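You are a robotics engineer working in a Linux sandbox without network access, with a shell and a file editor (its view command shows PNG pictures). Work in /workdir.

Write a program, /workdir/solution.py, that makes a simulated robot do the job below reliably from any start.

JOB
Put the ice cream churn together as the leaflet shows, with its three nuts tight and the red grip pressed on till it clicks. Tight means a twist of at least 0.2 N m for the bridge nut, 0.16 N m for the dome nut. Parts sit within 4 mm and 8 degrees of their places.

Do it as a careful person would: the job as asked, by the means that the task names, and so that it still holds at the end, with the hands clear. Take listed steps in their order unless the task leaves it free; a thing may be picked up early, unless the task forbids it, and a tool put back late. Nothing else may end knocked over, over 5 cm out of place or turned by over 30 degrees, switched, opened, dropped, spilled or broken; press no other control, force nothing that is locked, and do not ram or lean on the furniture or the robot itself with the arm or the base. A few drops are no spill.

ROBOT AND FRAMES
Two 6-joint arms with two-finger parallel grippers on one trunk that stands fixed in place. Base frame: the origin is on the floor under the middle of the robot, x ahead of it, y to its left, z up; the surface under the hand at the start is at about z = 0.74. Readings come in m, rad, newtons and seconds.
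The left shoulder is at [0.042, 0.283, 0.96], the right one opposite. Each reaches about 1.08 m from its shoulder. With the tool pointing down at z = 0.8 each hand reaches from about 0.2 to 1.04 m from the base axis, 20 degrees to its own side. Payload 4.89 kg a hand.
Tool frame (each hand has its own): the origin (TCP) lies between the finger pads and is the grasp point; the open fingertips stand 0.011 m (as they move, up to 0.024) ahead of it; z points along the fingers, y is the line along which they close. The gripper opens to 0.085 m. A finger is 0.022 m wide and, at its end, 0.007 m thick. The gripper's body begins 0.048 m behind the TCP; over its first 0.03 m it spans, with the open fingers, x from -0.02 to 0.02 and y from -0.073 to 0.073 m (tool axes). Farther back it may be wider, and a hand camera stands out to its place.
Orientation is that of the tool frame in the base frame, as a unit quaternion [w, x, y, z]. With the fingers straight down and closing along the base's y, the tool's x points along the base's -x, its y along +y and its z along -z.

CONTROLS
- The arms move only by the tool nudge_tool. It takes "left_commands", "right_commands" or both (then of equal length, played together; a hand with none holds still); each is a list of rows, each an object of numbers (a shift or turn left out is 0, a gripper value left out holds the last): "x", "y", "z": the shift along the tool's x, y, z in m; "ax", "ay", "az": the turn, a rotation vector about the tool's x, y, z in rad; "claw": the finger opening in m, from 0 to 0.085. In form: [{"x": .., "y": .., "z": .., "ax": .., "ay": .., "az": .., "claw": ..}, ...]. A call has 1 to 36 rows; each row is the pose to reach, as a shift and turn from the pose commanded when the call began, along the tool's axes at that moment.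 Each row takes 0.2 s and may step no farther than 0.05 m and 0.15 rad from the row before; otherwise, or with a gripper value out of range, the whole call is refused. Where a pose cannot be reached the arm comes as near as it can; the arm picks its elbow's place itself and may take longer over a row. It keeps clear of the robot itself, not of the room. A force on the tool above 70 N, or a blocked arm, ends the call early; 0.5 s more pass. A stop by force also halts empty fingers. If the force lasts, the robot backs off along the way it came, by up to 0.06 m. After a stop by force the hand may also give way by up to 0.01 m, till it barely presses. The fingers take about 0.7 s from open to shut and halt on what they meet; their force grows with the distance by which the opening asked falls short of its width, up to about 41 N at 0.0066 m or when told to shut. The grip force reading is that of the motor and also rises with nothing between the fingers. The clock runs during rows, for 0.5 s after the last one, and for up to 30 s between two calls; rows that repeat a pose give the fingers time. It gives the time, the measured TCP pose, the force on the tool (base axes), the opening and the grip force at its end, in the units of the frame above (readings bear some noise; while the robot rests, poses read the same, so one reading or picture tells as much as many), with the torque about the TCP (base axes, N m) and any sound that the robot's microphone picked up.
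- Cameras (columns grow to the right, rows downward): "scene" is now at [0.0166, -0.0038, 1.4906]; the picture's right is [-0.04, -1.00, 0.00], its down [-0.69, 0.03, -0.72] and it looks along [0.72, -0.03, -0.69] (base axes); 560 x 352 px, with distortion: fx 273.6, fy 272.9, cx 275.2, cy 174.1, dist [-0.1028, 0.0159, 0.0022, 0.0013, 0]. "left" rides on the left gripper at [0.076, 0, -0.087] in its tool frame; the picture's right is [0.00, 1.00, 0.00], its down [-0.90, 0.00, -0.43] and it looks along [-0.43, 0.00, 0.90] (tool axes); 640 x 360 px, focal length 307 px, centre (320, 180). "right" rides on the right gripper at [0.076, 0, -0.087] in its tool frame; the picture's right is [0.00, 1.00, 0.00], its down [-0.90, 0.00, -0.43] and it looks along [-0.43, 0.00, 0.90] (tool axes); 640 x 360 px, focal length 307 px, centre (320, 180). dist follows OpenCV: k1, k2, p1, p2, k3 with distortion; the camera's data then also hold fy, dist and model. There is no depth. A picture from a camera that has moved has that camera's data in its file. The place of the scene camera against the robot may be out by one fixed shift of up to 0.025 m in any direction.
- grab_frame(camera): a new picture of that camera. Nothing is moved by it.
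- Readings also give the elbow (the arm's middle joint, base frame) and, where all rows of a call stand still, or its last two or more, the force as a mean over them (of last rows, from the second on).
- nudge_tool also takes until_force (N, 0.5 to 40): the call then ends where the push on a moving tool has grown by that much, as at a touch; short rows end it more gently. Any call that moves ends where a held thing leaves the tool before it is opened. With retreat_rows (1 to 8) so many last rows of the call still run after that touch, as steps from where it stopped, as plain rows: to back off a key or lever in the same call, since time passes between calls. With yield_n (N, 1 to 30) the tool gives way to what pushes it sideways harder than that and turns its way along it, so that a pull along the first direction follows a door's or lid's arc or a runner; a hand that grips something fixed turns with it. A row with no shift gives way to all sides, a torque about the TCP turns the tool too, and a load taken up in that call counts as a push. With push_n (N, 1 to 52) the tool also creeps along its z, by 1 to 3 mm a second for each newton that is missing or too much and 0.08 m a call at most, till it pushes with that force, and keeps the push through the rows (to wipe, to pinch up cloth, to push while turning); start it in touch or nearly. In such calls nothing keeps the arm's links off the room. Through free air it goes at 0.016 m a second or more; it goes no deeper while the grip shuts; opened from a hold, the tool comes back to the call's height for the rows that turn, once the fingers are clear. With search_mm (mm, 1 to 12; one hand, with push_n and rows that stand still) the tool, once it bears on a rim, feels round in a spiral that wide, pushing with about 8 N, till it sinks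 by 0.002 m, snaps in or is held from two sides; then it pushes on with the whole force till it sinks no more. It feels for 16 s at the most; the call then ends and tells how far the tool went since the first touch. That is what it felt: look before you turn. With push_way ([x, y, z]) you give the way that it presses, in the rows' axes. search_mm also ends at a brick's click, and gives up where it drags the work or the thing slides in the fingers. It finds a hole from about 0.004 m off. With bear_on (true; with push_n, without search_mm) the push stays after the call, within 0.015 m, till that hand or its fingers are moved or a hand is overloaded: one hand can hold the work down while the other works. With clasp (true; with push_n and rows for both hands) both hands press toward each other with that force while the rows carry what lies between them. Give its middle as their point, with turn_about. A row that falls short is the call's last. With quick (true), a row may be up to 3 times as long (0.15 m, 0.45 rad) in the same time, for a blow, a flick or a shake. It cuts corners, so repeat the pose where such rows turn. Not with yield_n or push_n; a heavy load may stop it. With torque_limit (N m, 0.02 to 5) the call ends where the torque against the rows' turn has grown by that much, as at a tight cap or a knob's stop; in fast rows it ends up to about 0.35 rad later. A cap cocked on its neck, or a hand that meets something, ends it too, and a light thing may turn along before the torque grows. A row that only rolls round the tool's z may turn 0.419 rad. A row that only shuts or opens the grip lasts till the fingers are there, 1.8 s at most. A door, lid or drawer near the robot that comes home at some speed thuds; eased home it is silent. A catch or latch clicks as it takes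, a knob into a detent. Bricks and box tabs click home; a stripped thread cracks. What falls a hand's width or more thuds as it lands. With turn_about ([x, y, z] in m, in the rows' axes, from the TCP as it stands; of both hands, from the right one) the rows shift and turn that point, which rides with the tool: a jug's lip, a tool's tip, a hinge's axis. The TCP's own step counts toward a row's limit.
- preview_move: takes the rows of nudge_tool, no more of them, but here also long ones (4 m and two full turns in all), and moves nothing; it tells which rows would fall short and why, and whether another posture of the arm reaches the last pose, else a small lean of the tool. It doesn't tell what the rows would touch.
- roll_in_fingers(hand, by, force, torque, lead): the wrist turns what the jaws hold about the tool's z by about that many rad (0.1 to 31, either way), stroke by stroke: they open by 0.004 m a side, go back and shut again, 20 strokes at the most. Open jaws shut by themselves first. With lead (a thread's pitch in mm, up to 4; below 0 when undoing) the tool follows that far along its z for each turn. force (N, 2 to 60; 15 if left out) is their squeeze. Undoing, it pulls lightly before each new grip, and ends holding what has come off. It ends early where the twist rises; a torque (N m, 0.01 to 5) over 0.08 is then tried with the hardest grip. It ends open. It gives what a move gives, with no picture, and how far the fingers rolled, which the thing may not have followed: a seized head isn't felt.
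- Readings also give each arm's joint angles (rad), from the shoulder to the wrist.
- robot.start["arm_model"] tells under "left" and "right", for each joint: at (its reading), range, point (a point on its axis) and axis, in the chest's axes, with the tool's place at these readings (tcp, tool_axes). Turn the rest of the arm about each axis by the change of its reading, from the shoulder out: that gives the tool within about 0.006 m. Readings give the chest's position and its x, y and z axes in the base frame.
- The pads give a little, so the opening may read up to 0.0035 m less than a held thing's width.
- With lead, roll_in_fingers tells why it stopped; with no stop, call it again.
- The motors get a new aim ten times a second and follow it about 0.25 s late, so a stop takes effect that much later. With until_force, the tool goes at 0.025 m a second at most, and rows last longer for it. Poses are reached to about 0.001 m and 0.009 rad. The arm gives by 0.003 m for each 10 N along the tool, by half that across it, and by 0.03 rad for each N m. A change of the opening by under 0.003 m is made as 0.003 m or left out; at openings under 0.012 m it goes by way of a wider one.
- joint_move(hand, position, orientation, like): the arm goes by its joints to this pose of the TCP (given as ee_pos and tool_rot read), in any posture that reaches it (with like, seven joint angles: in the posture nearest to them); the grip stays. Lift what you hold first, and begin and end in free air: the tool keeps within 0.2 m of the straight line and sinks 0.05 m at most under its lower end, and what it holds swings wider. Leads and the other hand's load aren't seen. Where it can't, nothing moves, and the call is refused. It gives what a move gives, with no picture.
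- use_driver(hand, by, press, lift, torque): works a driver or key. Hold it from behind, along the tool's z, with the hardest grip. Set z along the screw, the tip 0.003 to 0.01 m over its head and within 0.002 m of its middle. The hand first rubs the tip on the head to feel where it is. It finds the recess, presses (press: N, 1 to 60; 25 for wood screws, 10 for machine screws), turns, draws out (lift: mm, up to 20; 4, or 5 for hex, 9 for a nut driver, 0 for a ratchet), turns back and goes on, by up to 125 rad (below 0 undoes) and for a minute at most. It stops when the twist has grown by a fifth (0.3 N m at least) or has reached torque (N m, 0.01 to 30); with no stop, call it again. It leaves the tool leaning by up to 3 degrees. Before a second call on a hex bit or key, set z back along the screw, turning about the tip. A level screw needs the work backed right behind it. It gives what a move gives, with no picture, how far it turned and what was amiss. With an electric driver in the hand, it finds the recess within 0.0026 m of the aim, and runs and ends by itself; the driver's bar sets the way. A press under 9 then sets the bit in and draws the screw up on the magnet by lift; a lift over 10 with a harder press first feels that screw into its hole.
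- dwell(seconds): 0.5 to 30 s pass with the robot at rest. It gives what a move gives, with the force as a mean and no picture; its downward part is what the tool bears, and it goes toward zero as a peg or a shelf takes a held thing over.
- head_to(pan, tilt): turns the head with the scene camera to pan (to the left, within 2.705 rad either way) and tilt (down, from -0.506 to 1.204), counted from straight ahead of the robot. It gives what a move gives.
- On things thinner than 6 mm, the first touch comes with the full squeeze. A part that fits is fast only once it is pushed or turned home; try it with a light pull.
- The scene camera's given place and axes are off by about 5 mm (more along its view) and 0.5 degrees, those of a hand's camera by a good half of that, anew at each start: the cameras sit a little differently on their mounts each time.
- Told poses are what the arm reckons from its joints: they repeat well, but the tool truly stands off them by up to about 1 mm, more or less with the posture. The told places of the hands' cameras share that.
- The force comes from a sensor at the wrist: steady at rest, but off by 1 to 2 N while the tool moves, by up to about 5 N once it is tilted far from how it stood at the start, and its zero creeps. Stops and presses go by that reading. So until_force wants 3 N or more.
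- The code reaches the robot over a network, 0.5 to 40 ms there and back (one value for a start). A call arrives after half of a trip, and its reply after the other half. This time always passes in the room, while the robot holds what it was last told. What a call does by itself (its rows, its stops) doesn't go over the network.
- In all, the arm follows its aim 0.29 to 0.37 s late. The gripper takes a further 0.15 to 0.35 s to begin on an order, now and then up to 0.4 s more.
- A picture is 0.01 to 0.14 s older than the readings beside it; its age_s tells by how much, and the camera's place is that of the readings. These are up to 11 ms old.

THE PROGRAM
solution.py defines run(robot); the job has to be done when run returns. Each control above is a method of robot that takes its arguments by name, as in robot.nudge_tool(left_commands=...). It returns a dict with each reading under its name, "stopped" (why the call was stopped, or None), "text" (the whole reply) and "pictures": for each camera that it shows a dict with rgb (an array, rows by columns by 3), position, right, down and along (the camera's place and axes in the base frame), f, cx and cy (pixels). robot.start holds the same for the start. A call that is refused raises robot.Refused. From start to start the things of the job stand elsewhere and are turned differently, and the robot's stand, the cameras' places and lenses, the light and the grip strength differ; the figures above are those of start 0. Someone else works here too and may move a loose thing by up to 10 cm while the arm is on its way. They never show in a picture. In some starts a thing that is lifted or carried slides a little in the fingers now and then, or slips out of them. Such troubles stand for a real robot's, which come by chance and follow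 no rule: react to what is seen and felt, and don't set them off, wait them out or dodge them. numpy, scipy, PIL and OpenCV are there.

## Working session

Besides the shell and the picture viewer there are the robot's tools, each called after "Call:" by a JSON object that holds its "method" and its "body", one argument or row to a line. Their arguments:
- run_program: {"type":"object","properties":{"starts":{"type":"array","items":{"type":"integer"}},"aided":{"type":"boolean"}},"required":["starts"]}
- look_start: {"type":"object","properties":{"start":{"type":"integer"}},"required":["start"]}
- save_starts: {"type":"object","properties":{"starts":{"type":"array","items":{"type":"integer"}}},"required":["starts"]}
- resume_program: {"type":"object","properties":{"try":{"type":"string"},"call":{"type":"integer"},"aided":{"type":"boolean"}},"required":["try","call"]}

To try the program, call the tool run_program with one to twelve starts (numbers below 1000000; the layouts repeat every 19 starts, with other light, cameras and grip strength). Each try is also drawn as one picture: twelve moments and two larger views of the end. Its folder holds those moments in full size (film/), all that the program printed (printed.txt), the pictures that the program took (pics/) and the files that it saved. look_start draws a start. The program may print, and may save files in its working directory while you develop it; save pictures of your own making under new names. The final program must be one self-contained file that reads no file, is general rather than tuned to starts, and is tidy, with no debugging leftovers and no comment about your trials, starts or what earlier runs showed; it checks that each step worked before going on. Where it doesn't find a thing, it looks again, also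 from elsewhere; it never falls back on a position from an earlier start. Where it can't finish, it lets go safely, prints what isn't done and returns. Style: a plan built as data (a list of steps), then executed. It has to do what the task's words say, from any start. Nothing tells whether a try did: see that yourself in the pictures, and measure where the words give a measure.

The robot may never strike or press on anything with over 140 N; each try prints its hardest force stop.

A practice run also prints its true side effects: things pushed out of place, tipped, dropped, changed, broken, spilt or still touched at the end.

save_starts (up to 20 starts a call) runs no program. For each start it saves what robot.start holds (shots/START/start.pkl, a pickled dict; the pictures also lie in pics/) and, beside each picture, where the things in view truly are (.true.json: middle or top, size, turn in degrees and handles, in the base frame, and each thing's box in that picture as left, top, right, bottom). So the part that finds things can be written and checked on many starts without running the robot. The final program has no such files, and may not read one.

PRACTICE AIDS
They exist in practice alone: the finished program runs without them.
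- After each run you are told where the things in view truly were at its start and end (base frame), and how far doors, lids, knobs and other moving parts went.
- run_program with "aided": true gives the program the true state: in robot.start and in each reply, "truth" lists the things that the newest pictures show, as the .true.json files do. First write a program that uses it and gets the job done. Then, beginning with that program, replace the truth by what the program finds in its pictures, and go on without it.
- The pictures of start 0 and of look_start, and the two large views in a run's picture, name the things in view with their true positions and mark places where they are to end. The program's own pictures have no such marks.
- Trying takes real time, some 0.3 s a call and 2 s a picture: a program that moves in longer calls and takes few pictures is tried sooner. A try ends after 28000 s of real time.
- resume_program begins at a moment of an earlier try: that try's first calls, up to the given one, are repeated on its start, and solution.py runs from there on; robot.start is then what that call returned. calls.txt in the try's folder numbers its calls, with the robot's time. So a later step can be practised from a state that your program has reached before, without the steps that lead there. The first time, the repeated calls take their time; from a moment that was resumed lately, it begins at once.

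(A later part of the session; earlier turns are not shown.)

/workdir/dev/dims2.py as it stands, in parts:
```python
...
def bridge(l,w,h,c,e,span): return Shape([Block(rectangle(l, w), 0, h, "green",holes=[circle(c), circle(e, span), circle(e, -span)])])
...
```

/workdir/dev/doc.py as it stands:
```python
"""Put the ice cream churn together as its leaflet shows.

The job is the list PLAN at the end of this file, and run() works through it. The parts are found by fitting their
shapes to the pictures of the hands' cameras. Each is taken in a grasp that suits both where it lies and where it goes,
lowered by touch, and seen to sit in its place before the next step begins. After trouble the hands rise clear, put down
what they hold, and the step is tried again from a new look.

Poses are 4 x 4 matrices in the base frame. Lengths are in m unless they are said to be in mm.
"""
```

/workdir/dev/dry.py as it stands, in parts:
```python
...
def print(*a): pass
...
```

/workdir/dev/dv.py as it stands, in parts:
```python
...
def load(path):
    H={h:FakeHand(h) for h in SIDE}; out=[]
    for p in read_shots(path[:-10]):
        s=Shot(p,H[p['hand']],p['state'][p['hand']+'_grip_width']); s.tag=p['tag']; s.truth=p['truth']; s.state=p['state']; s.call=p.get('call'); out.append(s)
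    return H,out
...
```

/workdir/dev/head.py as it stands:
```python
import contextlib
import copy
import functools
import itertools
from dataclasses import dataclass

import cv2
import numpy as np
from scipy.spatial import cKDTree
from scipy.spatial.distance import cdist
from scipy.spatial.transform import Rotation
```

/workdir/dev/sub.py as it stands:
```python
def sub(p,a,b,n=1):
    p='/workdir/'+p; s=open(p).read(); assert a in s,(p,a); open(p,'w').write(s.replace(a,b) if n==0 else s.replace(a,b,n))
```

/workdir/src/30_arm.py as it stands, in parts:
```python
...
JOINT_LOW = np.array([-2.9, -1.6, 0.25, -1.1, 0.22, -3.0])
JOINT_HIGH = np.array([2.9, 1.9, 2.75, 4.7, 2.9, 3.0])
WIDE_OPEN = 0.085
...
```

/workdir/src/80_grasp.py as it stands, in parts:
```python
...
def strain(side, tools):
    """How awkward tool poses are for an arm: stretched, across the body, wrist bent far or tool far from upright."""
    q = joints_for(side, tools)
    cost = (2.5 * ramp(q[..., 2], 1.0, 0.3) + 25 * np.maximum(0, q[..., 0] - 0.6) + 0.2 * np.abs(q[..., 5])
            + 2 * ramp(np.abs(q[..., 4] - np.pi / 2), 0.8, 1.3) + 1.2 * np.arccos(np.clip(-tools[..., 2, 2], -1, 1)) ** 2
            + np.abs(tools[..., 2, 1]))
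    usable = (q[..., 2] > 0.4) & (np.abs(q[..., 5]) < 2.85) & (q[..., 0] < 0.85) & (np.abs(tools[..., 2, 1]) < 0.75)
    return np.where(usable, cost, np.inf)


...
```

Call:
{"method": "run_program", "body": {
  "starts": [0],
  "aided": true
}}

```text
start 0: the program ran to its end; ended at 1 s after 130 calls; force stops 0; side effects: none; picture: runs/023_start0/film.png
truly, at the start (base frame, m): churn tub middle [0.895, 0.034, 0.82], turned -13.0 degrees; cream can middle [0.861, 0.227, 0.798], turned -90.0 degrees; freezer pack middle [0.946, 0.465, 0.787], turned 88.0 degrees; freezer pack middle [0.934, 0.292, 0.787], turned -96.0 degrees; freezer pack middle [0.797, 0.545, 0.749], turned -2.0 degrees; freezer pack middle [0.816, 0.342, 0.795], turned -90.0 degrees; churn dasher middle [0.918, -0.284, 0.836], turned -84.0 degrees; rim ring middle [0.741, 0.229, 0.754], turned -90.0 degrees; churn lid middle [0.726, 0.377, 0.76], turned -90.0 degrees; churn bridge middle [0.633, 0.317, 0.761], turned -90.0 degrees; brass bush middle [0.674, -0.292, 0.758], turned -37.0 degrees; short spacer middle [0.815, -0.339, 0.754], turned 29.0 degrees; churn crank middle [0.856, -0.424, 0.764], turned -160.0 degrees; bridge nut middle [0.717, -0.193, 0.757], turned -54.0 degrees; bridge nut middle [0.612, -0.241, 0.749], turned -76.0 degrees; dome nut middle [0.87, -0.174, 0.758], turned -123.0 degrees
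truly, at the end (base frame, m): churn tub middle [0.895, 0.034, 0.82], turned -13.0 degrees; cream can middle [0.861, 0.227, 0.798], turned -90.0 degrees; freezer pack middle [0.946, 0.465, 0.787], turned 88.0 degrees; freezer pack middle [0.934, 0.292, 0.787], turned -96.0 degrees; freezer pack middle [0.797, 0.545, 0.749], turned -2.0 degrees; freezer pack middle [0.816, 0.342, 0.795], turned -90.0 degrees; churn dasher middle [0.918, -0.284, 0.836], turned -84.0 degrees; rim ring middle [0.741, 0.229, 0.754], turned -90.0 degrees; churn lid middle [0.726, 0.377, 0.76], turned -90.0 degrees; churn bridge middle [0.633, 0.317, 0.761], turned -90.0 degrees; brass bush middle [0.674, -0.292, 0.758], turned -37.0 degrees; short spacer middle [0.815, -0.339, 0.754], turned 29.0 degrees; churn crank middle [0.856, -0.424, 0.764], turned -160.0 degrees; bridge nut middle [0.717, -0.193, 0.757], turned -54.0 degrees; bridge nut middle [0.612, -0.241, 0.749], turned -76.0 degrees; dome nut middle [0.87, -0.174, 0.758], turned -123.0 degrees
left hand would fall short: row 18, 19, 20, 21, 22, 23, 24, 25, 26, 27, 28, 29, 30, 31, 32, 33, 34, 35 (row 18: joint 6 at its end (1 is at the shoulder); short by 0.002 m and 0.419 rad; another posture of the arm reaches the last pose)
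left hand would fall short: row 19, 20, 21, 22, 23, 24, 25, 26, 27, 28, 29, 30, 31, 32, 33, 34, 35 (row 19: the arm would meet the robot's body; short by 0.011 m and 0.052 rad; no clear posture reaches the last pose from here; it does with the tool turned by [-0.192, -0.105, -0.14] rad about the base axes)
left hand would fall short: row 18, 19, 20, 21, 22, 23, 24, 25, 26, 27, 28, 29, 30, 31, 32, 33, 34, 35 (row 18: the arm would meet the robot's body; short by 0.023 m and 0.175 rad; no clear posture reaches the last pose from here; it does with the tool turned by [0.384, 0.227, -0.279] rad about the base axes)
0.0 1 way ? 2.22 way  way  2.26 2.94   -  2.26 way  way  way  2.40   - 
0.0 -1   -    -    -    -    -    -    -    -    -    -  0.79? way ? way ?
1.0 1 2.85 2.67 2.67 2.80   -    -    -  2.76 2.67 2.71 2.89   -    - 
1.0 -1   -    -    -    -    -    -    -    -    -    -    -  0.52? way ?
1.8 1   -  2.58 2.62 2.76   -    -    -  2.67 2.62 2.67 2.85   -  way ?
1.8 -1   -    -    -    -    -    -    -    -    -    -    -    -  way ?
2.5 1   -  2.58 2.58 2.71   -    -    -    -  2.58 2.62 2.80 2.76? way ?
2.5 -1   -    -    -    -    -    -    -    -    -    -    -    -    - 
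3.4 1   -  2.67 2.62 2.76   -    -    -  2.85 2.62 2.67 2.53? way ? way ?
3.4 -1 way ? 0.52?   -    -    -    -    -    -    -    -    -    -    -
```

```bash
cd /workdir; export OMP_NUM_THREADS=1; python3 - <<'EOF'
import numpy as np
np.set_printoptions(precision=2,suppress=True)
q=np.load('/tmp/q.npy')[:,1:]
print(np.percentile(q[:,3],[0,.5,2,50,98,100]))
print(q[(q[:,3]<1.1)&(q[:,4]>2.0)])
exec(open('/workdir/dev/sub.py').read())
sub('src/30_arm.py','JOINT_HIGH = np.array([2.9, 1.9, 2.75, 4.7, 2.9, 3.0])','JOINT_HIGH = np.array([2.9, 1.9, 2.75, 4.7, 2.7, 3.0])')
sub('src/80_grasp.py','''    usable = (q[..., 2] > 0.4) & (np.abs(q[..., 5]) < 2.85) & (q[..., 0] < 0.85) & (np.abs(tools[..., 2, 1]) < 0.75)
''','''    usable = ((q[..., 0] < 0.85) & (q[..., 2] > 0.4) & (q[..., 4] < 2.63) & (np.abs(q[..., 5]) < 2.85)
              & (np.abs(tools[..., 2, 1]) < 0.75))
''')
EOF
timeout 570 python3 -u dev/dry.py 008_start19 008_start20 008_start21 008_start22 008_start23 008_start24 008_start25 008_start26 008_start27 008_start28 014_start29 2>&1 | cut -c1-400
```

```text
[0.32 0.94 1.22 1.99 3.51 4.47]
[[-0.02  1.34  0.35  1.07  2.31 -0.76]
 [-0.1   1.17  0.78  0.77  2.37 -0.28]
 [ 0.06  0.88  1.22  0.53  2.33  0.  ]
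 [-0.03  1.07  0.82  0.32  2.41  0.  ]
 [ 0.01  0.79  1.13  0.72  2.33 -0.28]
 [-0.03  0.71  1.29  0.83  2.37 -0.3 ]
 [-0.15  1.24  0.42  0.84  2.06 -0.42]
 [-0.08  1.21  0.71  0.76  2.44 -0.32]]
008_start19 ok 32s calls 346 rows 3371 pics 158 | 2:towed None [0 0 0]; 7:move left 1.4 [45, 45]; 20:steady 0.0 left [ 0.19  0.84 -0.5 ]; 22:move right 0.7 [31, 60]
008_start20 ok 36s calls 363 rows 3493 pics 162 | 1:aside grip 88 [ 0.7  -0.28  0.76]; 2:towed None [0 0 0]; 7:move left 1.4 [45, 45]; 14:move right 1.4 [33, 75]; 20:steady 0.0 left [ 0.14  0.85 -0.5 ]; 22:move right 0.7 [28, 60]
008_start21 ok 34s calls 347 rows 3243 pics 156 | 7:move right 1.4 [30, 60]; 20:steady 2.09 right [ 0.13 -0.96 -0.26]; 22:move right 0.0 [2, 90]
008_start22 ok 36s calls 377 rows 3601 pics 165 | 2:towed None [0 0 0]; 6:move left 1.4 [30, 60]; 7:aside pack 0 [0.7  0.32 0.75]; 20:steady 0.0 right [-0.46 -0.73 -0.5 ]; 22:aside grip 88 [ 0.68 -0.31  0.76]; 22:move right 0.7 [28, 60]
008_start23 ok 103s calls 410 rows 4047 pics 174 | 2:towed None [0 0 0]; 6:move left 1.4 [45, 45]; 7:move left 1.4 [45, 45]; 8:aside dasher 90 [ 0.61 -0.37  0.77]; 8:move right 0.0 [30, 60]; 19:aside dome 90 [ 0.65 -0.22  0.76]; 19:aside dome 90 [ 0.64 -0.41  0.76]; 19:move right 1.4 [60, 30]; 68s before 20; 20:steady -1.05 left [-0.51  0.7  -0.5 ]; 22:move right 0.7 [39, 45]
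008_start24 ok 37s calls 386 rows 3675 pics 170 | 1:aside grip 0 [ 0.72 -0.36  0.75]; 2:towed None [0 0 0]; 7:aside pack 0 [0.79 0.46 0.74]; 18:aside crank 0 [ 0.68 -0.22  0.75]; 20:steady 0.0 left [-0.25  0.83 -0.5 ]
008_start25 ok 38s calls 378 rows 3616 pics 168 | 2:towed None [0 0 0]; ROOM1 pack 90; 5:aside pack 0 [0.67 0.54 0.74]; 5:move left 1.4 [30, 60]; 7:aside pack 0 [0.64 0.14 0.74]; 20:steady 0.0 left [ 0.14  0.86 -0.5 ]; 22:move right 0.7 [26, 60]
008_start26 ok 34s calls 368 rows 3512 pics 166 | 2:towed None [0 0 0]; 7:aside pack 0 [0.64 0.47 0.74]; 18:aside crank 0 [ 0.8  -0.39  0.75]; 20:steady 0.0 left [ 0.2   0.84 -0.5 ]; 22:move right 0.7 [41, 45]
008_start27 ok 37s calls 383 rows 3678 pics 166 | 2:towed None [0 0 0]; 7:aside pack 0 [0.64 0.14 0.74]; 20:steady -1.05 left [-0.22  0.84 -0.5 ]; 22:move right 0.7 [27, 60]
008_start28 ok 29s calls 368 rows 3544 pics 162 | 2:aside ring 0 [0.82 0.24 0.75]; 2:towed None [0 0 0]; 6:move left 1.4 [45, 45]; 7:move left 1.4 [30, 60]; 20:steady 0.0 right [ 0.11 -0.86 -0.5 ]; 22:move right 0.7 [30, 60]
014_start29 ok 28s calls 393 rows 3804 pics 170 | 2:towed None [0 0 0]; 5:aside pack 0 [0.72 0.3  0.75]; 6:aside pack 0 [0.72 0.3  0.75]; 7:aside pack 0 [0.81 0.54 0.74]; 20:steady 0.0 left [ 0.92  0.28 -0.26]; 22:move right 0.0 [2, 90]
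```

```bash
cd /workdir; python3 dev/final.py; python3 -c "import runpy;runpy.run_path('solution.py')"; cp solution.py old/final_024.py
```

```text
2529 lines; over 130: 0 over 120: 47
```

Call:
{"method": "run_program", "body": {
  "starts": [140,141,148,149,150,134,137,138,142,154],
  "aided": false
}}

```text
start 140: the program ran to its end; ended at 1772 s after 640 calls; force stops 0; side effects: none; picture: runs/024_start140/film.png
truly, at the start (base frame, m): churn tub middle [0.887, -0.002, 0.82], turned -173.0 degrees; cream can middle [0.943, 0.197, 0.798], turned 129.0 degrees; freezer pack middle [0.973, 0.485, 0.749], turned -74.0 degrees; freezer pack middle [0.898, 0.39, 0.795], turned -166.0 degrees; freezer pack middle [0.819, 0.42, 0.795], turned -76.0 degrees; freezer pack middle [0.939, 0.317, 0.795], turned -172.0 degrees; churn dasher middle [0.927, -0.192, 0.836], turned -34.0 degrees; rim ring middle [0.795, 0.21, 0.754], turned -76.0 degrees; churn lid middle [0.719, 0.393, 0.76], turned -162.0 degrees; churn bridge middle [0.668, 0.269, 0.761], turned -76.0 degrees; brass bush middle [0.729, -0.361, 0.758], turned 179.0 degrees; short spacer middle [0.72, -0.216, 0.754], turned -129.0 degrees; churn crank middle [0.938, -0.44, 0.764], turned 176.0 degrees; bridge nut middle [0.641, -0.339, 0.757], turned -55.0 degrees; bridge nut middle [0.711, -0.432, 0.757], turned 15.0 degrees; dome nut middle [0.87, -0.305, 0.758], turned -10.0 degrees
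truly, at the end (base frame, m): churn tub middle [0.698, -0.054, 0.82], turned -173.0 degrees; cream can middle [0.697, -0.054, 0.804], turned 96.0 degrees; freezer pack middle [0.651, -0.018, 0.801], turned -128.0 degrees; freezer pack middle [0.745, -0.091, 0.801], turned -127.0 degrees; freezer pack middle [0.661, -0.102, 0.801], turned 142.0 degrees; freezer pack middle [0.735, -0.007, 0.801], turned -37.0 degrees; rim ring middle [0.697, -0.054, 0.851], turned -84.0 degrees; churn lid middle [0.697, -0.055, 0.864], turned 172.0 degrees; churn bridge middle [0.697, -0.055, 0.885], turned 7.0 degrees; brass bush middle [0.698, -0.056, 0.892], turned -164.0 degrees; churn crank middle [0.701, -0.082, 0.93], turned -82.0 degrees; bridge nut middle [0.8, -0.041, 0.899], turned -46.0 degrees; bridge nut middle [0.595, -0.068, 0.899], turned 1.0 degrees; dome nut middle [0.697, -0.056, 0.936], turned -107.0 degrees; crank grip middle [0.705, -0.111, 0.946], turned -65.0 degrees; second door middle [0.474, -0.627, 1.022], slid to 0.0 (shut 0.0, open 0.375)
truly, parts that move: second door slides from 0 (shut) to 375 (open) mm: 0 at the start, 0 to 0 on the way, 0 at the end
The churn is put together.

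start 141: the program ran to its end; ended at 1688 s after 623 calls; force stops 0; side effects: none; picture: runs/024_start141/film.png
truly, at the start (base frame, m): churn tub middle [0.831, 0.02, 0.82], turned -85.0 degrees; cream can middle [0.951, 0.217, 0.796], turned 46.0 degrees; freezer pack middle [0.947, 0.478, 0.787], turned 135.0 degrees; freezer pack middle [0.902, 0.34, 0.795], turned -90.0 degrees; freezer pack middle [1.004, 0.344, 0.749], turned -77.0 degrees; freezer pack middle [0.816, 0.459, 0.795], turned 17.0 degrees; churn dasher middle [0.905, -0.191, 0.836], turned 30.0 degrees; rim ring middle [0.794, 0.213, 0.754], turned -85.0 degrees; churn lid middle [0.742, 0.376, 0.76], turned -90.0 degrees; churn bridge middle [0.649, 0.316, 0.761], turned -90.0 degrees; brass bush middle [0.617, -0.244, 0.758], turned -50.0 degrees; short spacer middle [0.708, -0.286, 0.754], turned -45.0 degrees; churn crank middle [0.843, -0.352, 0.764], turned -17.0 degrees; bridge nut middle [0.859, -0.301, 0.757], turned -5.0 degrees; bridge nut middle [0.696, -0.228, 0.757], turned -69.0 degrees; dome nut middle [0.839, -0.409, 0.758], turned -119.0 degrees
truly, at the end (base frame, m): churn tub middle [0.695, -0.033, 0.82], turned -81.0 degrees; cream can middle [0.695, -0.034, 0.804], turned 8.0 degrees; freezer pack middle [0.743, -0.069, 0.801], turned 54.0 degrees; freezer pack middle [0.66, -0.082, 0.801], turned 144.0 degrees; freezer pack middle [0.648, 0.003, 0.801], turned -127.0 degrees; freezer pack middle [0.73, 0.015, 0.801], turned 144.0 degrees; rim ring middle [0.695, -0.035, 0.851], turned -96.0 degrees; churn lid middle [0.696, -0.034, 0.864], turned -118.0 degrees; churn bridge middle [0.696, -0.034, 0.885], turned 98.0 degrees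; brass bush middle [0.696, -0.034, 0.892], turned -19.0 degrees; short spacer middle [0.697, -0.034, 0.908], turned -10.0 degrees; churn crank middle [0.723, -0.031, 0.93], turned 6.0 degrees; bridge nut middle [0.68, 0.069, 0.899], turned -3.0 degrees; bridge nut middle [0.711, -0.135, 0.899], turned -89.0 degrees; dome nut middle [0.697, -0.034, 0.936], turned 137.0 degrees; crank grip middle [0.752, -0.028, 0.946], turned 178.0 degrees
The churn is put together.

start 148: the program ran to its end; ended at 1725 s after 589 calls; force stops 0; side effects: none; picture: runs/024_start148/film.png
truly, at the start (base frame, m): churn tub middle [0.83, -0.025, 0.82], turned -89.0 degrees; cream can middle [0.872, 0.158, 0.798], turned -93.0 degrees; freezer pack middle [0.952, 0.422, 0.787], turned -85.0 degrees; freezer pack middle [0.863, 0.284, 0.795], turned -91.0 degrees; freezer pack middle [1.037, 0.14, 0.749], turned -105.0 degrees; freezer pack middle [0.707, 0.469, 0.762], turned -97.0 degrees; churn dasher middle [0.935, -0.226, 0.836], turned -29.0 degrees; rim ring middle [0.76, 0.182, 0.754], turned -90.0 degrees; churn lid middle [0.745, 0.33, 0.76], turned -90.0 degrees; churn bridge middle [0.652, 0.27, 0.761], turned -90.0 degrees; brass bush middle [0.644, -0.339, 0.758], turned 21.0 degrees; short spacer middle [0.648, -0.443, 0.754], turned 60.0 degrees; churn crank middle [0.854, -0.491, 0.764], turned -124.0 degrees; bridge nut middle [0.652, -0.287, 0.757], turned 110.0 degrees; bridge nut middle [0.605, -0.239, 0.751], turned -81.0 degrees; dome nut middle [0.788, -0.184, 0.754], turned -2.0 degrees
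truly, at the end (base frame, m): churn tub middle [0.695, -0.053, 0.82], turned -88.0 degrees; cream can middle [0.694, -0.053, 0.804], turned -113.0 degrees; freezer pack middle [0.738, -0.094, 0.801], turned -133.0 degrees; freezer pack middle [0.736, -0.01, 0.801], turned -43.0 degrees; freezer pack middle [0.651, -0.012, 0.801], turned 47.0 degrees; freezer pack middle [0.654, -0.096, 0.801], turned 137.0 degrees; rim ring middle [0.694, -0.053, 0.851], turned -69.0 degrees; churn lid middle [0.695, -0.053, 0.865], turned -121.0 degrees; churn bridge middle [0.695, -0.052, 0.885], turned -88.0 degrees; brass bush middle [0.696, -0.052, 0.892], turned 54.0 degrees; churn crank middle [0.723, -0.052, 0.93], turned 2.0 degrees; bridge nut middle [0.692, 0.05, 0.899], turned 130.0 degrees; bridge nut middle [0.698, -0.156, 0.899], turned -73.0 degrees; dome nut middle [0.697, -0.052, 0.936], turned 139.0 degrees; crank grip middle [0.752, -0.051, 0.946], turned -175.0 degrees; second door middle [0.474, -0.677, 1.022], slid to 0.0 (shut 0.0, open 0.375)
truly, parts that move: second door slides from 0 (shut) to 375 (open) mm: 0 at the start, 0 to 0 on the way, 0 at the end
The churn is put together.

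start 149: the program ran to its end; ended at 2014 s after 793 calls; force stops 0; side effects: none; picture: runs/024_start149/film.png
truly, at the start (base frame, m): churn tub middle [0.796, -0.021, 0.82], turned 163.0 degrees; cream can middle [0.88, 0.18, 0.798], turned -90.0 degrees; freezer pack middle [0.874, 0.388, 0.795], turned -103.0 degrees; freezer pack middle [0.747, 0.428, 0.787], turned 179.0 degrees; freezer pack middle [0.997, 0.258, 0.749], turned -88.0 degrees; freezer pack middle [0.64, 0.062, 0.762], turned 100.0 degrees; churn dasher middle [0.714, -0.225, 0.836], turned -129.0 degrees; rim ring middle [0.74, 0.175, 0.754], turned 89.0 degrees; churn lid middle [0.761, 0.316, 0.76], turned 89.0 degrees; churn bridge middle [0.652, 0.27, 0.761], turned -90.0 degrees; brass bush middle [0.817, -0.328, 0.758], turned 63.0 degrees; short spacer middle [0.623, -0.34, 0.754], turned -28.0 degrees; churn crank middle [0.919, -0.447, 0.764], turned 30.0 degrees; bridge nut middle [0.683, -0.327, 0.757], turned -167.0 degrees; bridge nut middle [0.812, -0.239, 0.757], turned 103.0 degrees; dome nut middle [0.712, -0.434, 0.758], turned 38.0 degrees
truly, at the end (base frame, m): churn tub middle [0.699, -0.013, 0.82], turned 164.0 degrees; cream can middle [0.699, -0.013, 0.804], turned -104.0 degrees; freezer pack middle [0.751, 0.018, 0.801], turned -61.0 degrees; freezer pack middle [0.727, -0.065, 0.801], turned 29.0 degrees; freezer pack middle [0.647, -0.041, 0.801], turned 119.0 degrees; freezer pack middle [0.67, 0.041, 0.801], turned -151.0 degrees; rim ring middle [0.699, -0.013, 0.851], turned 85.0 degrees; churn lid middle [0.698, -0.011, 0.866], turned 48.0 degrees; churn bridge middle [0.699, -0.012, 0.885], turned -16.0 degrees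; brass bush middle [0.699, -0.011, 0.892], turned 98.0 degrees; short spacer middle [0.699, -0.011, 0.908], turned -4.0 degrees; churn crank middle [0.706, 0.015, 0.93], turned 74.0 degrees; bridge nut middle [0.6, 0.016, 0.899], turned -147.0 degrees; bridge nut middle [0.798, -0.041, 0.899], turned 101.0 degrees; dome nut middle [0.699, -0.01, 0.936], turned -59.0 degrees; crank grip middle [0.714, 0.044, 0.946], turned -64.0 degrees
Trouble in trying to put the can into the tub: the can has slipped out of the fingers
Trouble in trying to put the crank on the shaft's square: the crank does not go into its place
The churn is put together.

start 150: the program ran to its end; ended at 1866 s after 634 calls; force stops 0; side effects: none; picture: runs/024_start150/film.png
truly, at the start (base frame, m): churn tub middle [0.837, 0.002, 0.82], turned -18.0 degrees; cream can middle [0.939, 0.238, 0.797], turned -17.0 degrees; freezer pack middle [0.973, 0.465, 0.749], turned -81.0 degrees; freezer pack middle [0.873, 0.385, 0.795], turned 139.0 degrees; freezer pack middle [0.797, 0.53, 0.762], turned 88.0 degrees; freezer pack middle [0.828, 0.298, 0.795], turned -24.0 degrees; churn dasher middle [0.932, -0.19, 0.836], turned 111.0 degrees; rim ring middle [0.748, 0.22, 0.754], turned -87.0 degrees; churn lid middle [0.714, 0.327, 0.76], turned 90.0 degrees; churn bridge middle [0.636, 0.303, 0.761], turned -87.0 degrees; brass bush middle [0.715, -0.459, 0.752], turned -179.0 degrees; short spacer middle [0.832, -0.242, 0.754], turned -130.0 degrees; churn crank middle [0.935, -0.311, 0.764], turned 127.0 degrees; bridge nut middle [0.828, -0.37, 0.757], turned 86.0 degrees; bridge nut middle [0.645, -0.172, 0.757], turned 65.0 degrees; dome nut middle [0.704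, -0.154, 0.758], turned 132.0 degrees
truly, at the end (base frame, m): churn tub middle [0.698, -0.014, 0.82], turned -21.0 degrees; cream can middle [0.698, -0.013, 0.804], turned -41.0 degrees; freezer pack middle [0.752, 0.011, 0.801], turned -66.0 degrees; freezer pack middle [0.722, -0.068, 0.801], turned 24.0 degrees; freezer pack middle [0.644, -0.039, 0.801], turned -66.0 degrees; freezer pack middle [0.673, 0.04, 0.801], turned -155.0 degrees; rim ring middle [0.697, -0.014, 0.851], turned -90.0 degrees; churn lid middle [0.698, -0.014, 0.865], turned 63.0 degrees; churn bridge middle [0.698, -0.014, 0.885], turned -20.0 degrees; brass bush middle [0.698, -0.015, 0.892], turned -83.0 degrees; churn crank middle [0.687, -0.04, 0.93], turned -112.0 degrees; bridge nut middle [0.795, -0.051, 0.899], turned 95.0 degrees; bridge nut middle [0.602, 0.023, 0.899], turned 58.0 degrees; dome nut middle [0.697, -0.016, 0.936], turned -30.0 degrees; crank grip middle [0.676, -0.067, 0.946], turned 180.0 degrees; second door middle [0.474, -0.627, 1.022], slid to 0.0 (shut 0.0, open 0.375)
truly, parts that move: second door slides from 0 (shut) to 375 (open) mm: 0 at the start, 0 to 0 on the way, 0 at the end
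The churn is put together.

start 134: the program ran to its end; ended at 1661 s after 572 calls; force stops 0; side effects: none; picture: runs/024_start134/film.png
truly, at the start (base frame, m): churn tub middle [0.76, -0.004, 0.82], turned 170.0 degrees; cream can middle [0.887, 0.247, 0.798], turned 89.0 degrees; freezer pack middle [0.896, 0.467, 0.795], turned -93.0 degrees; freezer pack middle [1.016, 0.443, 0.749], turned 128.0 degrees; freezer pack middle [0.826, 0.471, 0.795], turned -93.0 degrees; freezer pack middle [0.855, 0.348, 0.795], turned 89.0 degrees; churn dasher middle [0.87, -0.195, 0.836], turned 46.0 degrees; rim ring middle [0.74, 0.278, 0.754], turned -93.0 degrees; churn lid middle [0.733, 0.426, 0.76], turned -93.0 degrees; churn bridge middle [0.637, 0.372, 0.761], turned -93.0 degrees; brass bush middle [0.835, -0.284, 0.758], turned 60.0 degrees; short spacer middle [0.753, -0.391, 0.754], turned 143.0 degrees; churn crank middle [0.871, -0.432, 0.763], turned 30.0 degrees; bridge nut middle [0.726, -0.441, 0.75], turned -118.0 degrees; bridge nut middle [0.611, -0.282, 0.753], turned 112.0 degrees; dome nut middle [0.746, -0.149, 0.758], turned -160.0 degrees
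truly, at the end (base frame, m): churn tub middle [0.697, -0.026, 0.82], turned 166.0 degrees; cream can middle [0.698, -0.026, 0.804], turned 41.0 degrees; freezer pack middle [0.728, -0.077, 0.801], turned -148.0 degrees; freezer pack middle [0.665, 0.025, 0.801], turned -148.0 degrees; freezer pack middle [0.747, 0.005, 0.801], turned -58.0 degrees; freezer pack middle [0.647, -0.058, 0.801], turned -59.0 degrees; rim ring middle [0.697, -0.025, 0.851], turned -119.0 degrees; churn lid middle [0.697, -0.026, 0.864], turned -141.0 degrees; churn bridge middle [0.696, -0.026, 0.885], turned 166.0 degrees; brass bush middle [0.696, -0.026, 0.892], turned 82.0 degrees; short spacer middle [0.696, -0.026, 0.908], turned -175.0 degrees; churn crank middle [0.689, -0.052, 0.93], turned -104.0 degrees; bridge nut middle [0.797, -0.05, 0.899], turned -62.0 degrees; bridge nut middle [0.597, -0.002, 0.899], turned -25.0 degrees; dome nut middle [0.696, -0.027, 0.936], turned 129.0 degrees; crank grip middle [0.682, -0.081, 0.947], turned -132.0 degrees
The churn is put together.

start 137: the program ran to its end; ended at 1763 s after 626 calls; force stops 0; side effects: none; picture: runs/024_start137/film.png
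truly, at the start (base frame, m): churn tub middle [0.865, 0.008, 0.82], turned 96.0 degrees; cream can middle [0.927, 0.215, 0.798], turned 97.0 degrees; freezer pack middle [0.935, 0.305, 0.795], turned -8.0 degrees; freezer pack middle [1.04, 0.451, 0.749], turned 68.0 degrees; freezer pack middle [0.778, 0.548, 0.749], turned -142.0 degrees; freezer pack middle [0.835, 0.345, 0.795], turned -90.0 degrees; churn dasher middle [1.06, -0.419, 0.767], turned -92.0 degrees; rim ring middle [0.76, 0.232, 0.754], turned -90.0 degrees; churn lid middle [0.745, 0.38, 0.76], turned -90.0 degrees; churn bridge middle [0.652, 0.32, 0.761], turned -90.0 degrees; brass bush middle [0.836, -0.273, 0.758], turned 65.0 degrees; short spacer middle [0.799, -0.402, 0.754], turned -177.0 degrees; churn crank middle [0.83, -0.32, 0.764], turned 0.0 degrees; bridge nut middle [0.741, -0.185, 0.757], turned -4.0 degrees; bridge nut middle [0.908, -0.213, 0.757], turned 179.0 degrees; dome nut middle [0.621, -0.442, 0.758], turned -38.0 degrees
truly, at the end (base frame, m): churn tub middle [0.696, -0.032, 0.82], turned 93.0 degrees; cream can middle [0.695, -0.034, 0.804], turned 66.0 degrees; freezer pack middle [0.739, -0.072, 0.801], turned -132.0 degrees; freezer pack middle [0.655, -0.078, 0.801], turned -42.0 degrees; freezer pack middle [0.65, 0.007, 0.801], turned -132.0 degrees; freezer pack middle [0.735, 0.011, 0.801], turned -42.0 degrees; rim ring middle [0.695, -0.034, 0.851], turned -91.0 degrees; churn lid middle [0.696, -0.034, 0.866], turned -132.0 degrees; churn bridge middle [0.696, -0.033, 0.885], turned 93.0 degrees; brass bush middle [0.697, -0.034, 0.892], turned 93.0 degrees; churn crank middle [0.724, -0.032, 0.93], turned 2.0 degrees; bridge nut middle [0.701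, -0.135, 0.899], turned -111.0 degrees; bridge nut middle [0.69, 0.07, 0.899], turned 175.0 degrees; dome nut middle [0.698, -0.033, 0.936], turned -131.0 degrees; crank grip middle [0.753, -0.031, 0.946], turned -49.0 degrees; second door middle [0.474, -0.627, 1.022], slid to 0.0 (shut 0.0, open 0.375)
truly, parts that move: second door slides from 0 (shut) to 375 (open) mm: 0 at the start, 0 to 0 on the way, 0 at the end
Trouble in trying to put freezer pack 3 into a pocket: the pack has slipped out of the fingers
Trouble in trying to put the dasher into the can: the dasher has slipped out of the fingers
The churn is put together.

start 138: the program ran to its end; ended at 1693 s after 603 calls; force stops 0; side effects: none; picture: runs/024_start138/film.png
truly, at the start (base frame, m): churn tub middle [0.796, -0.077, 0.82], turned 177.0 degrees; cream can middle [0.86, 0.132, 0.798], turned -93.0 degrees; freezer pack middle [0.876, 0.302, 0.795], turned 171.0 degrees; freezer pack middle [0.699, 0.364, 0.795], turned 10.0 degrees; freezer pack middle [0.914, 0.209, 0.795], turned 168.0 degrees; freezer pack middle [0.8, 0.422, 0.749], turned -9.0 degrees; churn dasher middle [0.722, -0.48, 0.836], turned 140.0 degrees; rim ring middle [0.727, 0.136, 0.754], turned 51.0 degrees; churn lid middle [0.732, 0.288, 0.76], turned -93.0 degrees; churn bridge middle [0.636, 0.233, 0.761], turned -93.0 degrees; brass bush middle [0.622, -0.398, 0.758], turned 145.0 degrees; short spacer middle [0.625, -0.321, 0.754], turned 46.0 degrees; churn crank middle [0.837, -0.495, 0.762], turned 159.0 degrees; bridge nut middle [0.926, -0.384, 0.757], turned -179.0 degrees; bridge nut middle [0.805, -0.236, 0.757], turned 4.0 degrees; dome nut middle [0.924, -0.472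, 0.758], turned 157.0 degrees
truly, at the end (base frame, m): churn tub middle [0.697, -0.038, 0.82], turned 173.0 degrees; cream can middle [0.697, -0.037, 0.804], turned -131.0 degrees; freezer pack middle [0.744, -0.001, 0.801], turned 128.0 degrees; freezer pack middle [0.735, -0.085, 0.801], turned 38.0 degrees; freezer pack middle [0.661, 0.009, 0.801], turned 39.0 degrees; freezer pack middle [0.651, -0.075, 0.801], turned -51.0 degrees; rim ring middle [0.698, -0.038, 0.851], turned 62.0 degrees; churn lid middle [0.698, -0.038, 0.865], turned -116.0 degrees; churn bridge middle [0.697, -0.037, 0.885], turned -7.0 degrees; brass bush middle [0.698, -0.038, 0.892], turned -169.0 degrees; short spacer middle [0.698, -0.038, 0.908], turned 87.0 degrees; churn crank middle [0.694, -0.065, 0.93], turned -98.0 degrees; bridge nut middle [0.595, -0.026, 0.899], turned -164.0 degrees; bridge nut middle [0.8, -0.05, 0.899], turned -8.0 degrees; dome nut middle [0.697, -0.039, 0.936], turned 66.0 degrees; crank grip middle [0.69, -0.094, 0.947], turned 71.0 degrees
Trouble in trying to put the crank on the shaft's square: the crank has slipped out of the fingers
The churn is put together.

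start 142: the program ran to its end; ended at 1754 s after 627 calls; force stops 0; side effects: none; picture: runs/024_start142/film.png
truly, at the start (base frame, m): churn tub middle [0.924, -0.008, 0.82], turned -172.0 degrees; cream can middle [0.743, 0.33, 0.798], turned -119.0 degrees; freezer pack middle [0.89, 0.56, 0.749], turned -161.0 degrees; freezer pack middle [0.934, 0.309, 0.795], turned 43.0 degrees; freezer pack middle [0.998, 0.246, 0.749], turned 87.0 degrees; freezer pack middle [0.863, 0.338, 0.795], turned -92.0 degrees; churn dasher middle [0.881, -0.19, 0.836], turned -91.0 degrees; rim ring middle [0.761, 0.164, 0.753], turned -96.0 degrees; churn lid middle [0.74, 0.454, 0.76], turned -80.0 degrees; churn bridge middle [0.652, 0.32, 0.761], turned -90.0 degrees; brass bush middle [0.748, -0.407, 0.758], turned 130.0 degrees; short spacer middle [0.715, -0.318, 0.754], turned 57.0 degrees; churn crank middle [0.894, -0.361, 0.764], turned 79.0 degrees; bridge nut middle [0.631, -0.438, 0.751], turned 35.0 degrees; bridge nut middle [0.801, -0.19, 0.757], turned -16.0 degrees; dome nut middle [0.685, -0.19, 0.758], turned -149.0 degrees
truly, at the end (base frame, m): churn tub middle [0.7, 0.022, 0.82], turned -174.0 degrees; cream can middle [0.7, 0.021, 0.804], turned -138.0 degrees; freezer pack middle [0.652, 0.059, 0.801], turned -129.0 degrees; freezer pack middle [0.736, 0.069, 0.801], turned 142.0 degrees; freezer pack middle [0.662, -0.025, 0.801], turned -38.0 degrees; freezer pack middle [0.746, -0.015, 0.801], turned -129.0 degrees; rim ring middle [0.698, 0.021, 0.851], turned -92.0 degrees; churn lid middle [0.699, 0.021, 0.866], turned -121.0 degrees; churn bridge middle [0.699, 0.022, 0.885], turned -173.0 degrees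; brass bush middle [0.698, 0.022, 0.892], turned 163.0 degrees; short spacer middle [0.698, 0.022, 0.908], turned 87.0 degrees; churn crank middle [0.696, 0.049, 0.93], turned 96.0 degrees; bridge nut middle [0.802, 0.033, 0.899], turned 128.0 degrees; bridge nut middle [0.597, 0.01, 0.899], turned -19.0 degrees; dome nut middle [0.699, 0.023, 0.936], turned 93.0 degrees; crank grip middle [0.692, 0.078, 0.947], turned -133.0 degrees
Trouble in trying to put the bush into the bridge: the bush has slipped out of the fingers
The churn is put together.

start 154: the program ran to its end; ended at 1573 s after 537 calls; force stops 0; side effects: none; picture: runs/024_start154/film.png
truly, at the start (base frame, m): churn tub middle [0.604, -0.528, 0.82], turned -132.0 degrees; cream can middle [0.859, -0.493, 0.794], turned -144.0 degrees; freezer pack middle [1.071, -0.282, 0.749], turned -55.0 degrees; freezer pack middle [0.774, -0.382, 0.795], turned 25.0 degrees; freezer pack middle [0.902, -0.178, 0.795], turned -100.0 degrees; freezer pack middle [0.86, -0.311, 0.795], turned -142.0 degrees; churn dasher middle [0.493, -0.69, 0.836], turned -51.0 degrees; rim ring middle [0.724, -0.322, 0.754], turned -142.0 degrees; churn lid middle [0.831, -0.219, 0.76], turned -142.0 degrees; churn bridge middle [0.726, -0.183, 0.761], turned -142.0 degrees; brass bush middle [0.307, -0.769, 0.758], turned 140.0 degrees; short spacer middle [0.329, -0.686, 0.754], turned -28.0 degrees; churn crank middle [0.385, -0.806, 0.764], turned -152.0 degrees; bridge nut middle [0.562, -0.774, 0.757], turned -71.0 degrees; bridge nut middle [0.2, -0.724, 0.757], turned 20.0 degrees; dome nut middle [0.36, -0.644, 0.758], turned 34.0 degrees
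truly, at the end (base frame, m): churn tub middle [0.604, -0.528, 0.82], turned -132.0 degrees; cream can middle [0.604, -0.529, 0.804], turned -133.0 degrees; freezer pack middle [0.6, -0.469, 0.801], turned 4.0 degrees; freezer pack middle [0.545, -0.532, 0.801], turned 93.0 degrees; freezer pack middle [0.665, -0.526, 0.801], turned -87.0 degrees; freezer pack middle [0.608, -0.588, 0.801], turned -177.0 degrees; rim ring middle [0.605, -0.529, 0.851], turned -165.0 degrees; churn lid middle [0.604, -0.528, 0.865], turned -166.0 degrees; churn bridge middle [0.604, -0.528, 0.885], turned -132.0 degrees; churn crank middle [0.583, -0.51, 0.93], turned 139.0 degrees; bridge nut middle [0.535, -0.605, 0.899], turned -84.0 degrees; bridge nut middle [0.672, -0.451, 0.899], turned 73.0 degrees; dome nut middle [0.603, -0.527, 0.936], turned 120.0 degrees; crank grip middle [0.561, -0.491, 0.947], turned 60.0 degrees
The churn is put together.
```

```bash
cd /workdir; cmp solution.py old/final_024.py && cmp solution.py runs/024_start154/solution.py && echo "solution.py is the build that was run"
cat > /tmp/meas.py <<'EOF'
import numpy as np
# tub(x,y,deg), can, ring, lid, bridge(x,y,deg), crank deg, dome, grip, nuts, packs(x,y,deg): from the true end states
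D={
140:((.698,-.054,-173),(.697,-.054),(.697,-.054),(.697,-.055),(.697,-.055,7),-82,(.697,-.056),(.705,-.111),[(.8,-.041),(.595,-.068)],[(.651,-.018,-128),(.745,-.091,-127),(.661,-.102,142),(.735,-.007,-37)]),
141:((.695,-.033,-81),(.695,-.034),(.695,-.035),(.696,-.034),(.696,-.034,98),6,(.697,-.034),(.752,-.028),[(.68,.069),(.711,-.135)],[(.743,-.069,54),(.66,-.082,144),(.648,.003,-127),(.73,.015,144)]),
148:((.695,-.053,-88),(.694,-.053),(.694,-.053),(.695,-.053),(.695,-.052,-88),2,(.697,-.052),(.752,-.051),[(.692,.05),(.698,-.156)],[(.738,-.094,-133),(.736,-.01,-43),(.651,-.012,47),(.654,-.096,137)]),
149:((.699,-.013,164),(.699,-.013),(.699,-.013),(.698,-.011),(.699,-.012,-16),74,(.699,-.01),(.714,.044),[(.6,.016),(.798,-.041)],[(.751,.018,-61),(.727,-.065,29),(.647,-.041,119),(.67,.041,-151)]),
150:((.698,-.014,-21),(.698,-.013),(.697,-.014),(.698,-.014),(.698,-.014,-20),-112,(.697,-.016),(.676,-.067),[(.795,-.051),(.602,.023)],[(.752,.011,-66),(.722,-.068,24),(.644,-.039,-66),(.673,.04,-155)]),
134:((.697,-.026,166),(.698,-.026),(.697,-.025),(.697,-.026),(.696,-.026,166),-104,(.696,-.027),(.682,-.081),[(.797,-.05),(.597,-.002)],[(.728,-.077,-148),(.665,.025,-148),(.747,.005,-58),(.647,-.058,-59)]),
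137:((.696,-.032,93),(.695,-.034),(.695,-.034),(.696,-.034),(.696,-.033,93),2,(.698,-.033),(.753,-.031),[(.701,-.135),(.69,.07)],[(.739,-.072,-132),(.655,-.078,-42),(.65,.007,-132),(.735,.011,-42)]),
138:((.697,-.038,173),(.697,-.037),(.698,-.038),(.698,-.038),(.697,-.037,-7),-98,(.697,-.039),(.69,-.094),[(.595,-.026),(.8,-.05)],[(.744,-.001,128),(.735,-.085,38),(.661,.009,39),(.651,-.075,-51)]),
142:((.7,.022,-174),(.7,.021),(.698,.021),(.699,.021),(.699,.022,-173),96,(.699,.023),(.692,.078),[(.802,.033),(.597,.01)],[(.652,.059,-129),(.736,.069,142),(.662,-.025,-38),(.746,-.015,-129)]),
154:((.604,-.528,-132),(.604,-.529),(.605,-.529),(.604,-.528),(.604,-.528,-132),139,(.603,-.527),(.561,-.491),[(.535,-.605),(.672,-.451)],[(.6,-.469,4),(.545,-.532,93),(.665,-.526,-87),(.608,-.588,-177)])}
w=lambda a,p:(a+p/2)%p-p/2
u=lambda d:np.array([np.cos(np.radians(d)),np.sin(np.radians(d))])
for s,(tub,can,ring,lid,br,cr,dome,grip,nuts,packs) in D.items():
    c=np.array(tub[:2]); n=lambda p,q:np.linalg.norm(np.array(p[:2])-q)*1e3
    print(s,'axis %.1f'%max(n(p,c) for p in(can,ring,lid,br,dome)),'nuts %.1f'%max(min(n(p,c+.103*u(tub[2]+a)) for a in(0,180)) for p in nuts),
      'packs %.1f'%max(min(n(p,c+.06*u(tub[2]+45+90*k)) for k in range(4)) for p in packs),'grip-dome %.1f'%n(grip,np.array(dome)),
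      '| deg: packs',max(abs(w(p[2]-tub[2]-45,90)) for p in packs),'bridge',abs(w(br[2]-tub[2],180)),'crank',abs(w(cr-br[2]-90,180)))
EOF
python3 /tmp/meas.py; python3 - <<'EOF'
import cv2,glob,numpy as np
ims=[]
for s in (140,141,148,149,150,134,137,138,142,154):
    f=sorted(glob.glob(f'/workdir/runs/024_start{s}/pics/*_[lr]*.png'))[-1]; im=cv2.resize(cv2.imread(f),(480,270)); cv2.putText(im,str(s),(5,20),0,0.7,(0,255,255),2); ims.append(im)
ims+=[np.zeros_like(ims[0])]*2
cv2.imwrite('/workdir/v/m.png',np.vstack([np.hstack(ims[i:i+4]) for i in range(0,12,4)]))
EOF
grep -n "^ *#" solution.py | grep -v -- "-----"; grep -nE "\bopen\(|pickle|truth|log\(" solution.py
```

```text
solution.py is the build that was run
140 axis 2.2 nuts 1.6 packs 1.0 grip-dome 55.6 | deg: packs 1.0 bridge 0.0 crank 1.0
141 axis 2.2 nuts 1.1 packs 1.7 grip-dome 55.3 | deg: packs 1.0 bridge 1.0 crank 2.0
148 axis 2.2 nuts 0.6 packs 0.9 grip-dome 55.0 | deg: packs 0.0 bridge 0.0 crank 0.0
149 axis 3.0 nuts 0.6 packs 2.0 grip-dome 56.0 | deg: packs 0.0 bridge 0.0 crank 0.0
150 axis 2.2 nuts 0.8 packs 1.0 grip-dome 55.2 | deg: packs 1.0 bridge 1.0 crank 2.0
134 axis 1.4 nuts 0.9 packs 1.8 grip-dome 55.8 | deg: packs 1.0 bridge 0.0 crank 0.0
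137 axis 2.2 nuts 1.1 packs 2.0 grip-dome 55.0 | deg: packs 0.0 bridge 0.0 crank 1.0
138 axis 1.0 nuts 0.9 packs 1.3 grip-dome 55.4 | deg: packs 1.0 bridge 0.0 crank 1.0
142 axis 2.2 nuts 1.4 packs 1.8 grip-dome 55.4 | deg: packs 1.0 bridge 1.0 crank 1.0
154 axis 1.4 nuts 1.0 packs 1.6 grip-dome 55.3 | deg: packs 1.0 bridge 0.0 crank 1.0
517:# Each paint is told by how warm (red less blue), how tinted (green less the two) and how light a pixel is.
1205:# The ways a thing can rest, each with the turn after which it looks the same and the steps in which that is tried.
1424:# The least score at which a thing counts as seen.
1712:# Grasps with which a part can be fitted, and those that are only good for moving it.
1742:# How many turns about its axis leave a part as it was, and the parts that are also the same upside down.
1918:# How a part may have moved in the fingers, and how many times better it then has to fit than one that has not.
```

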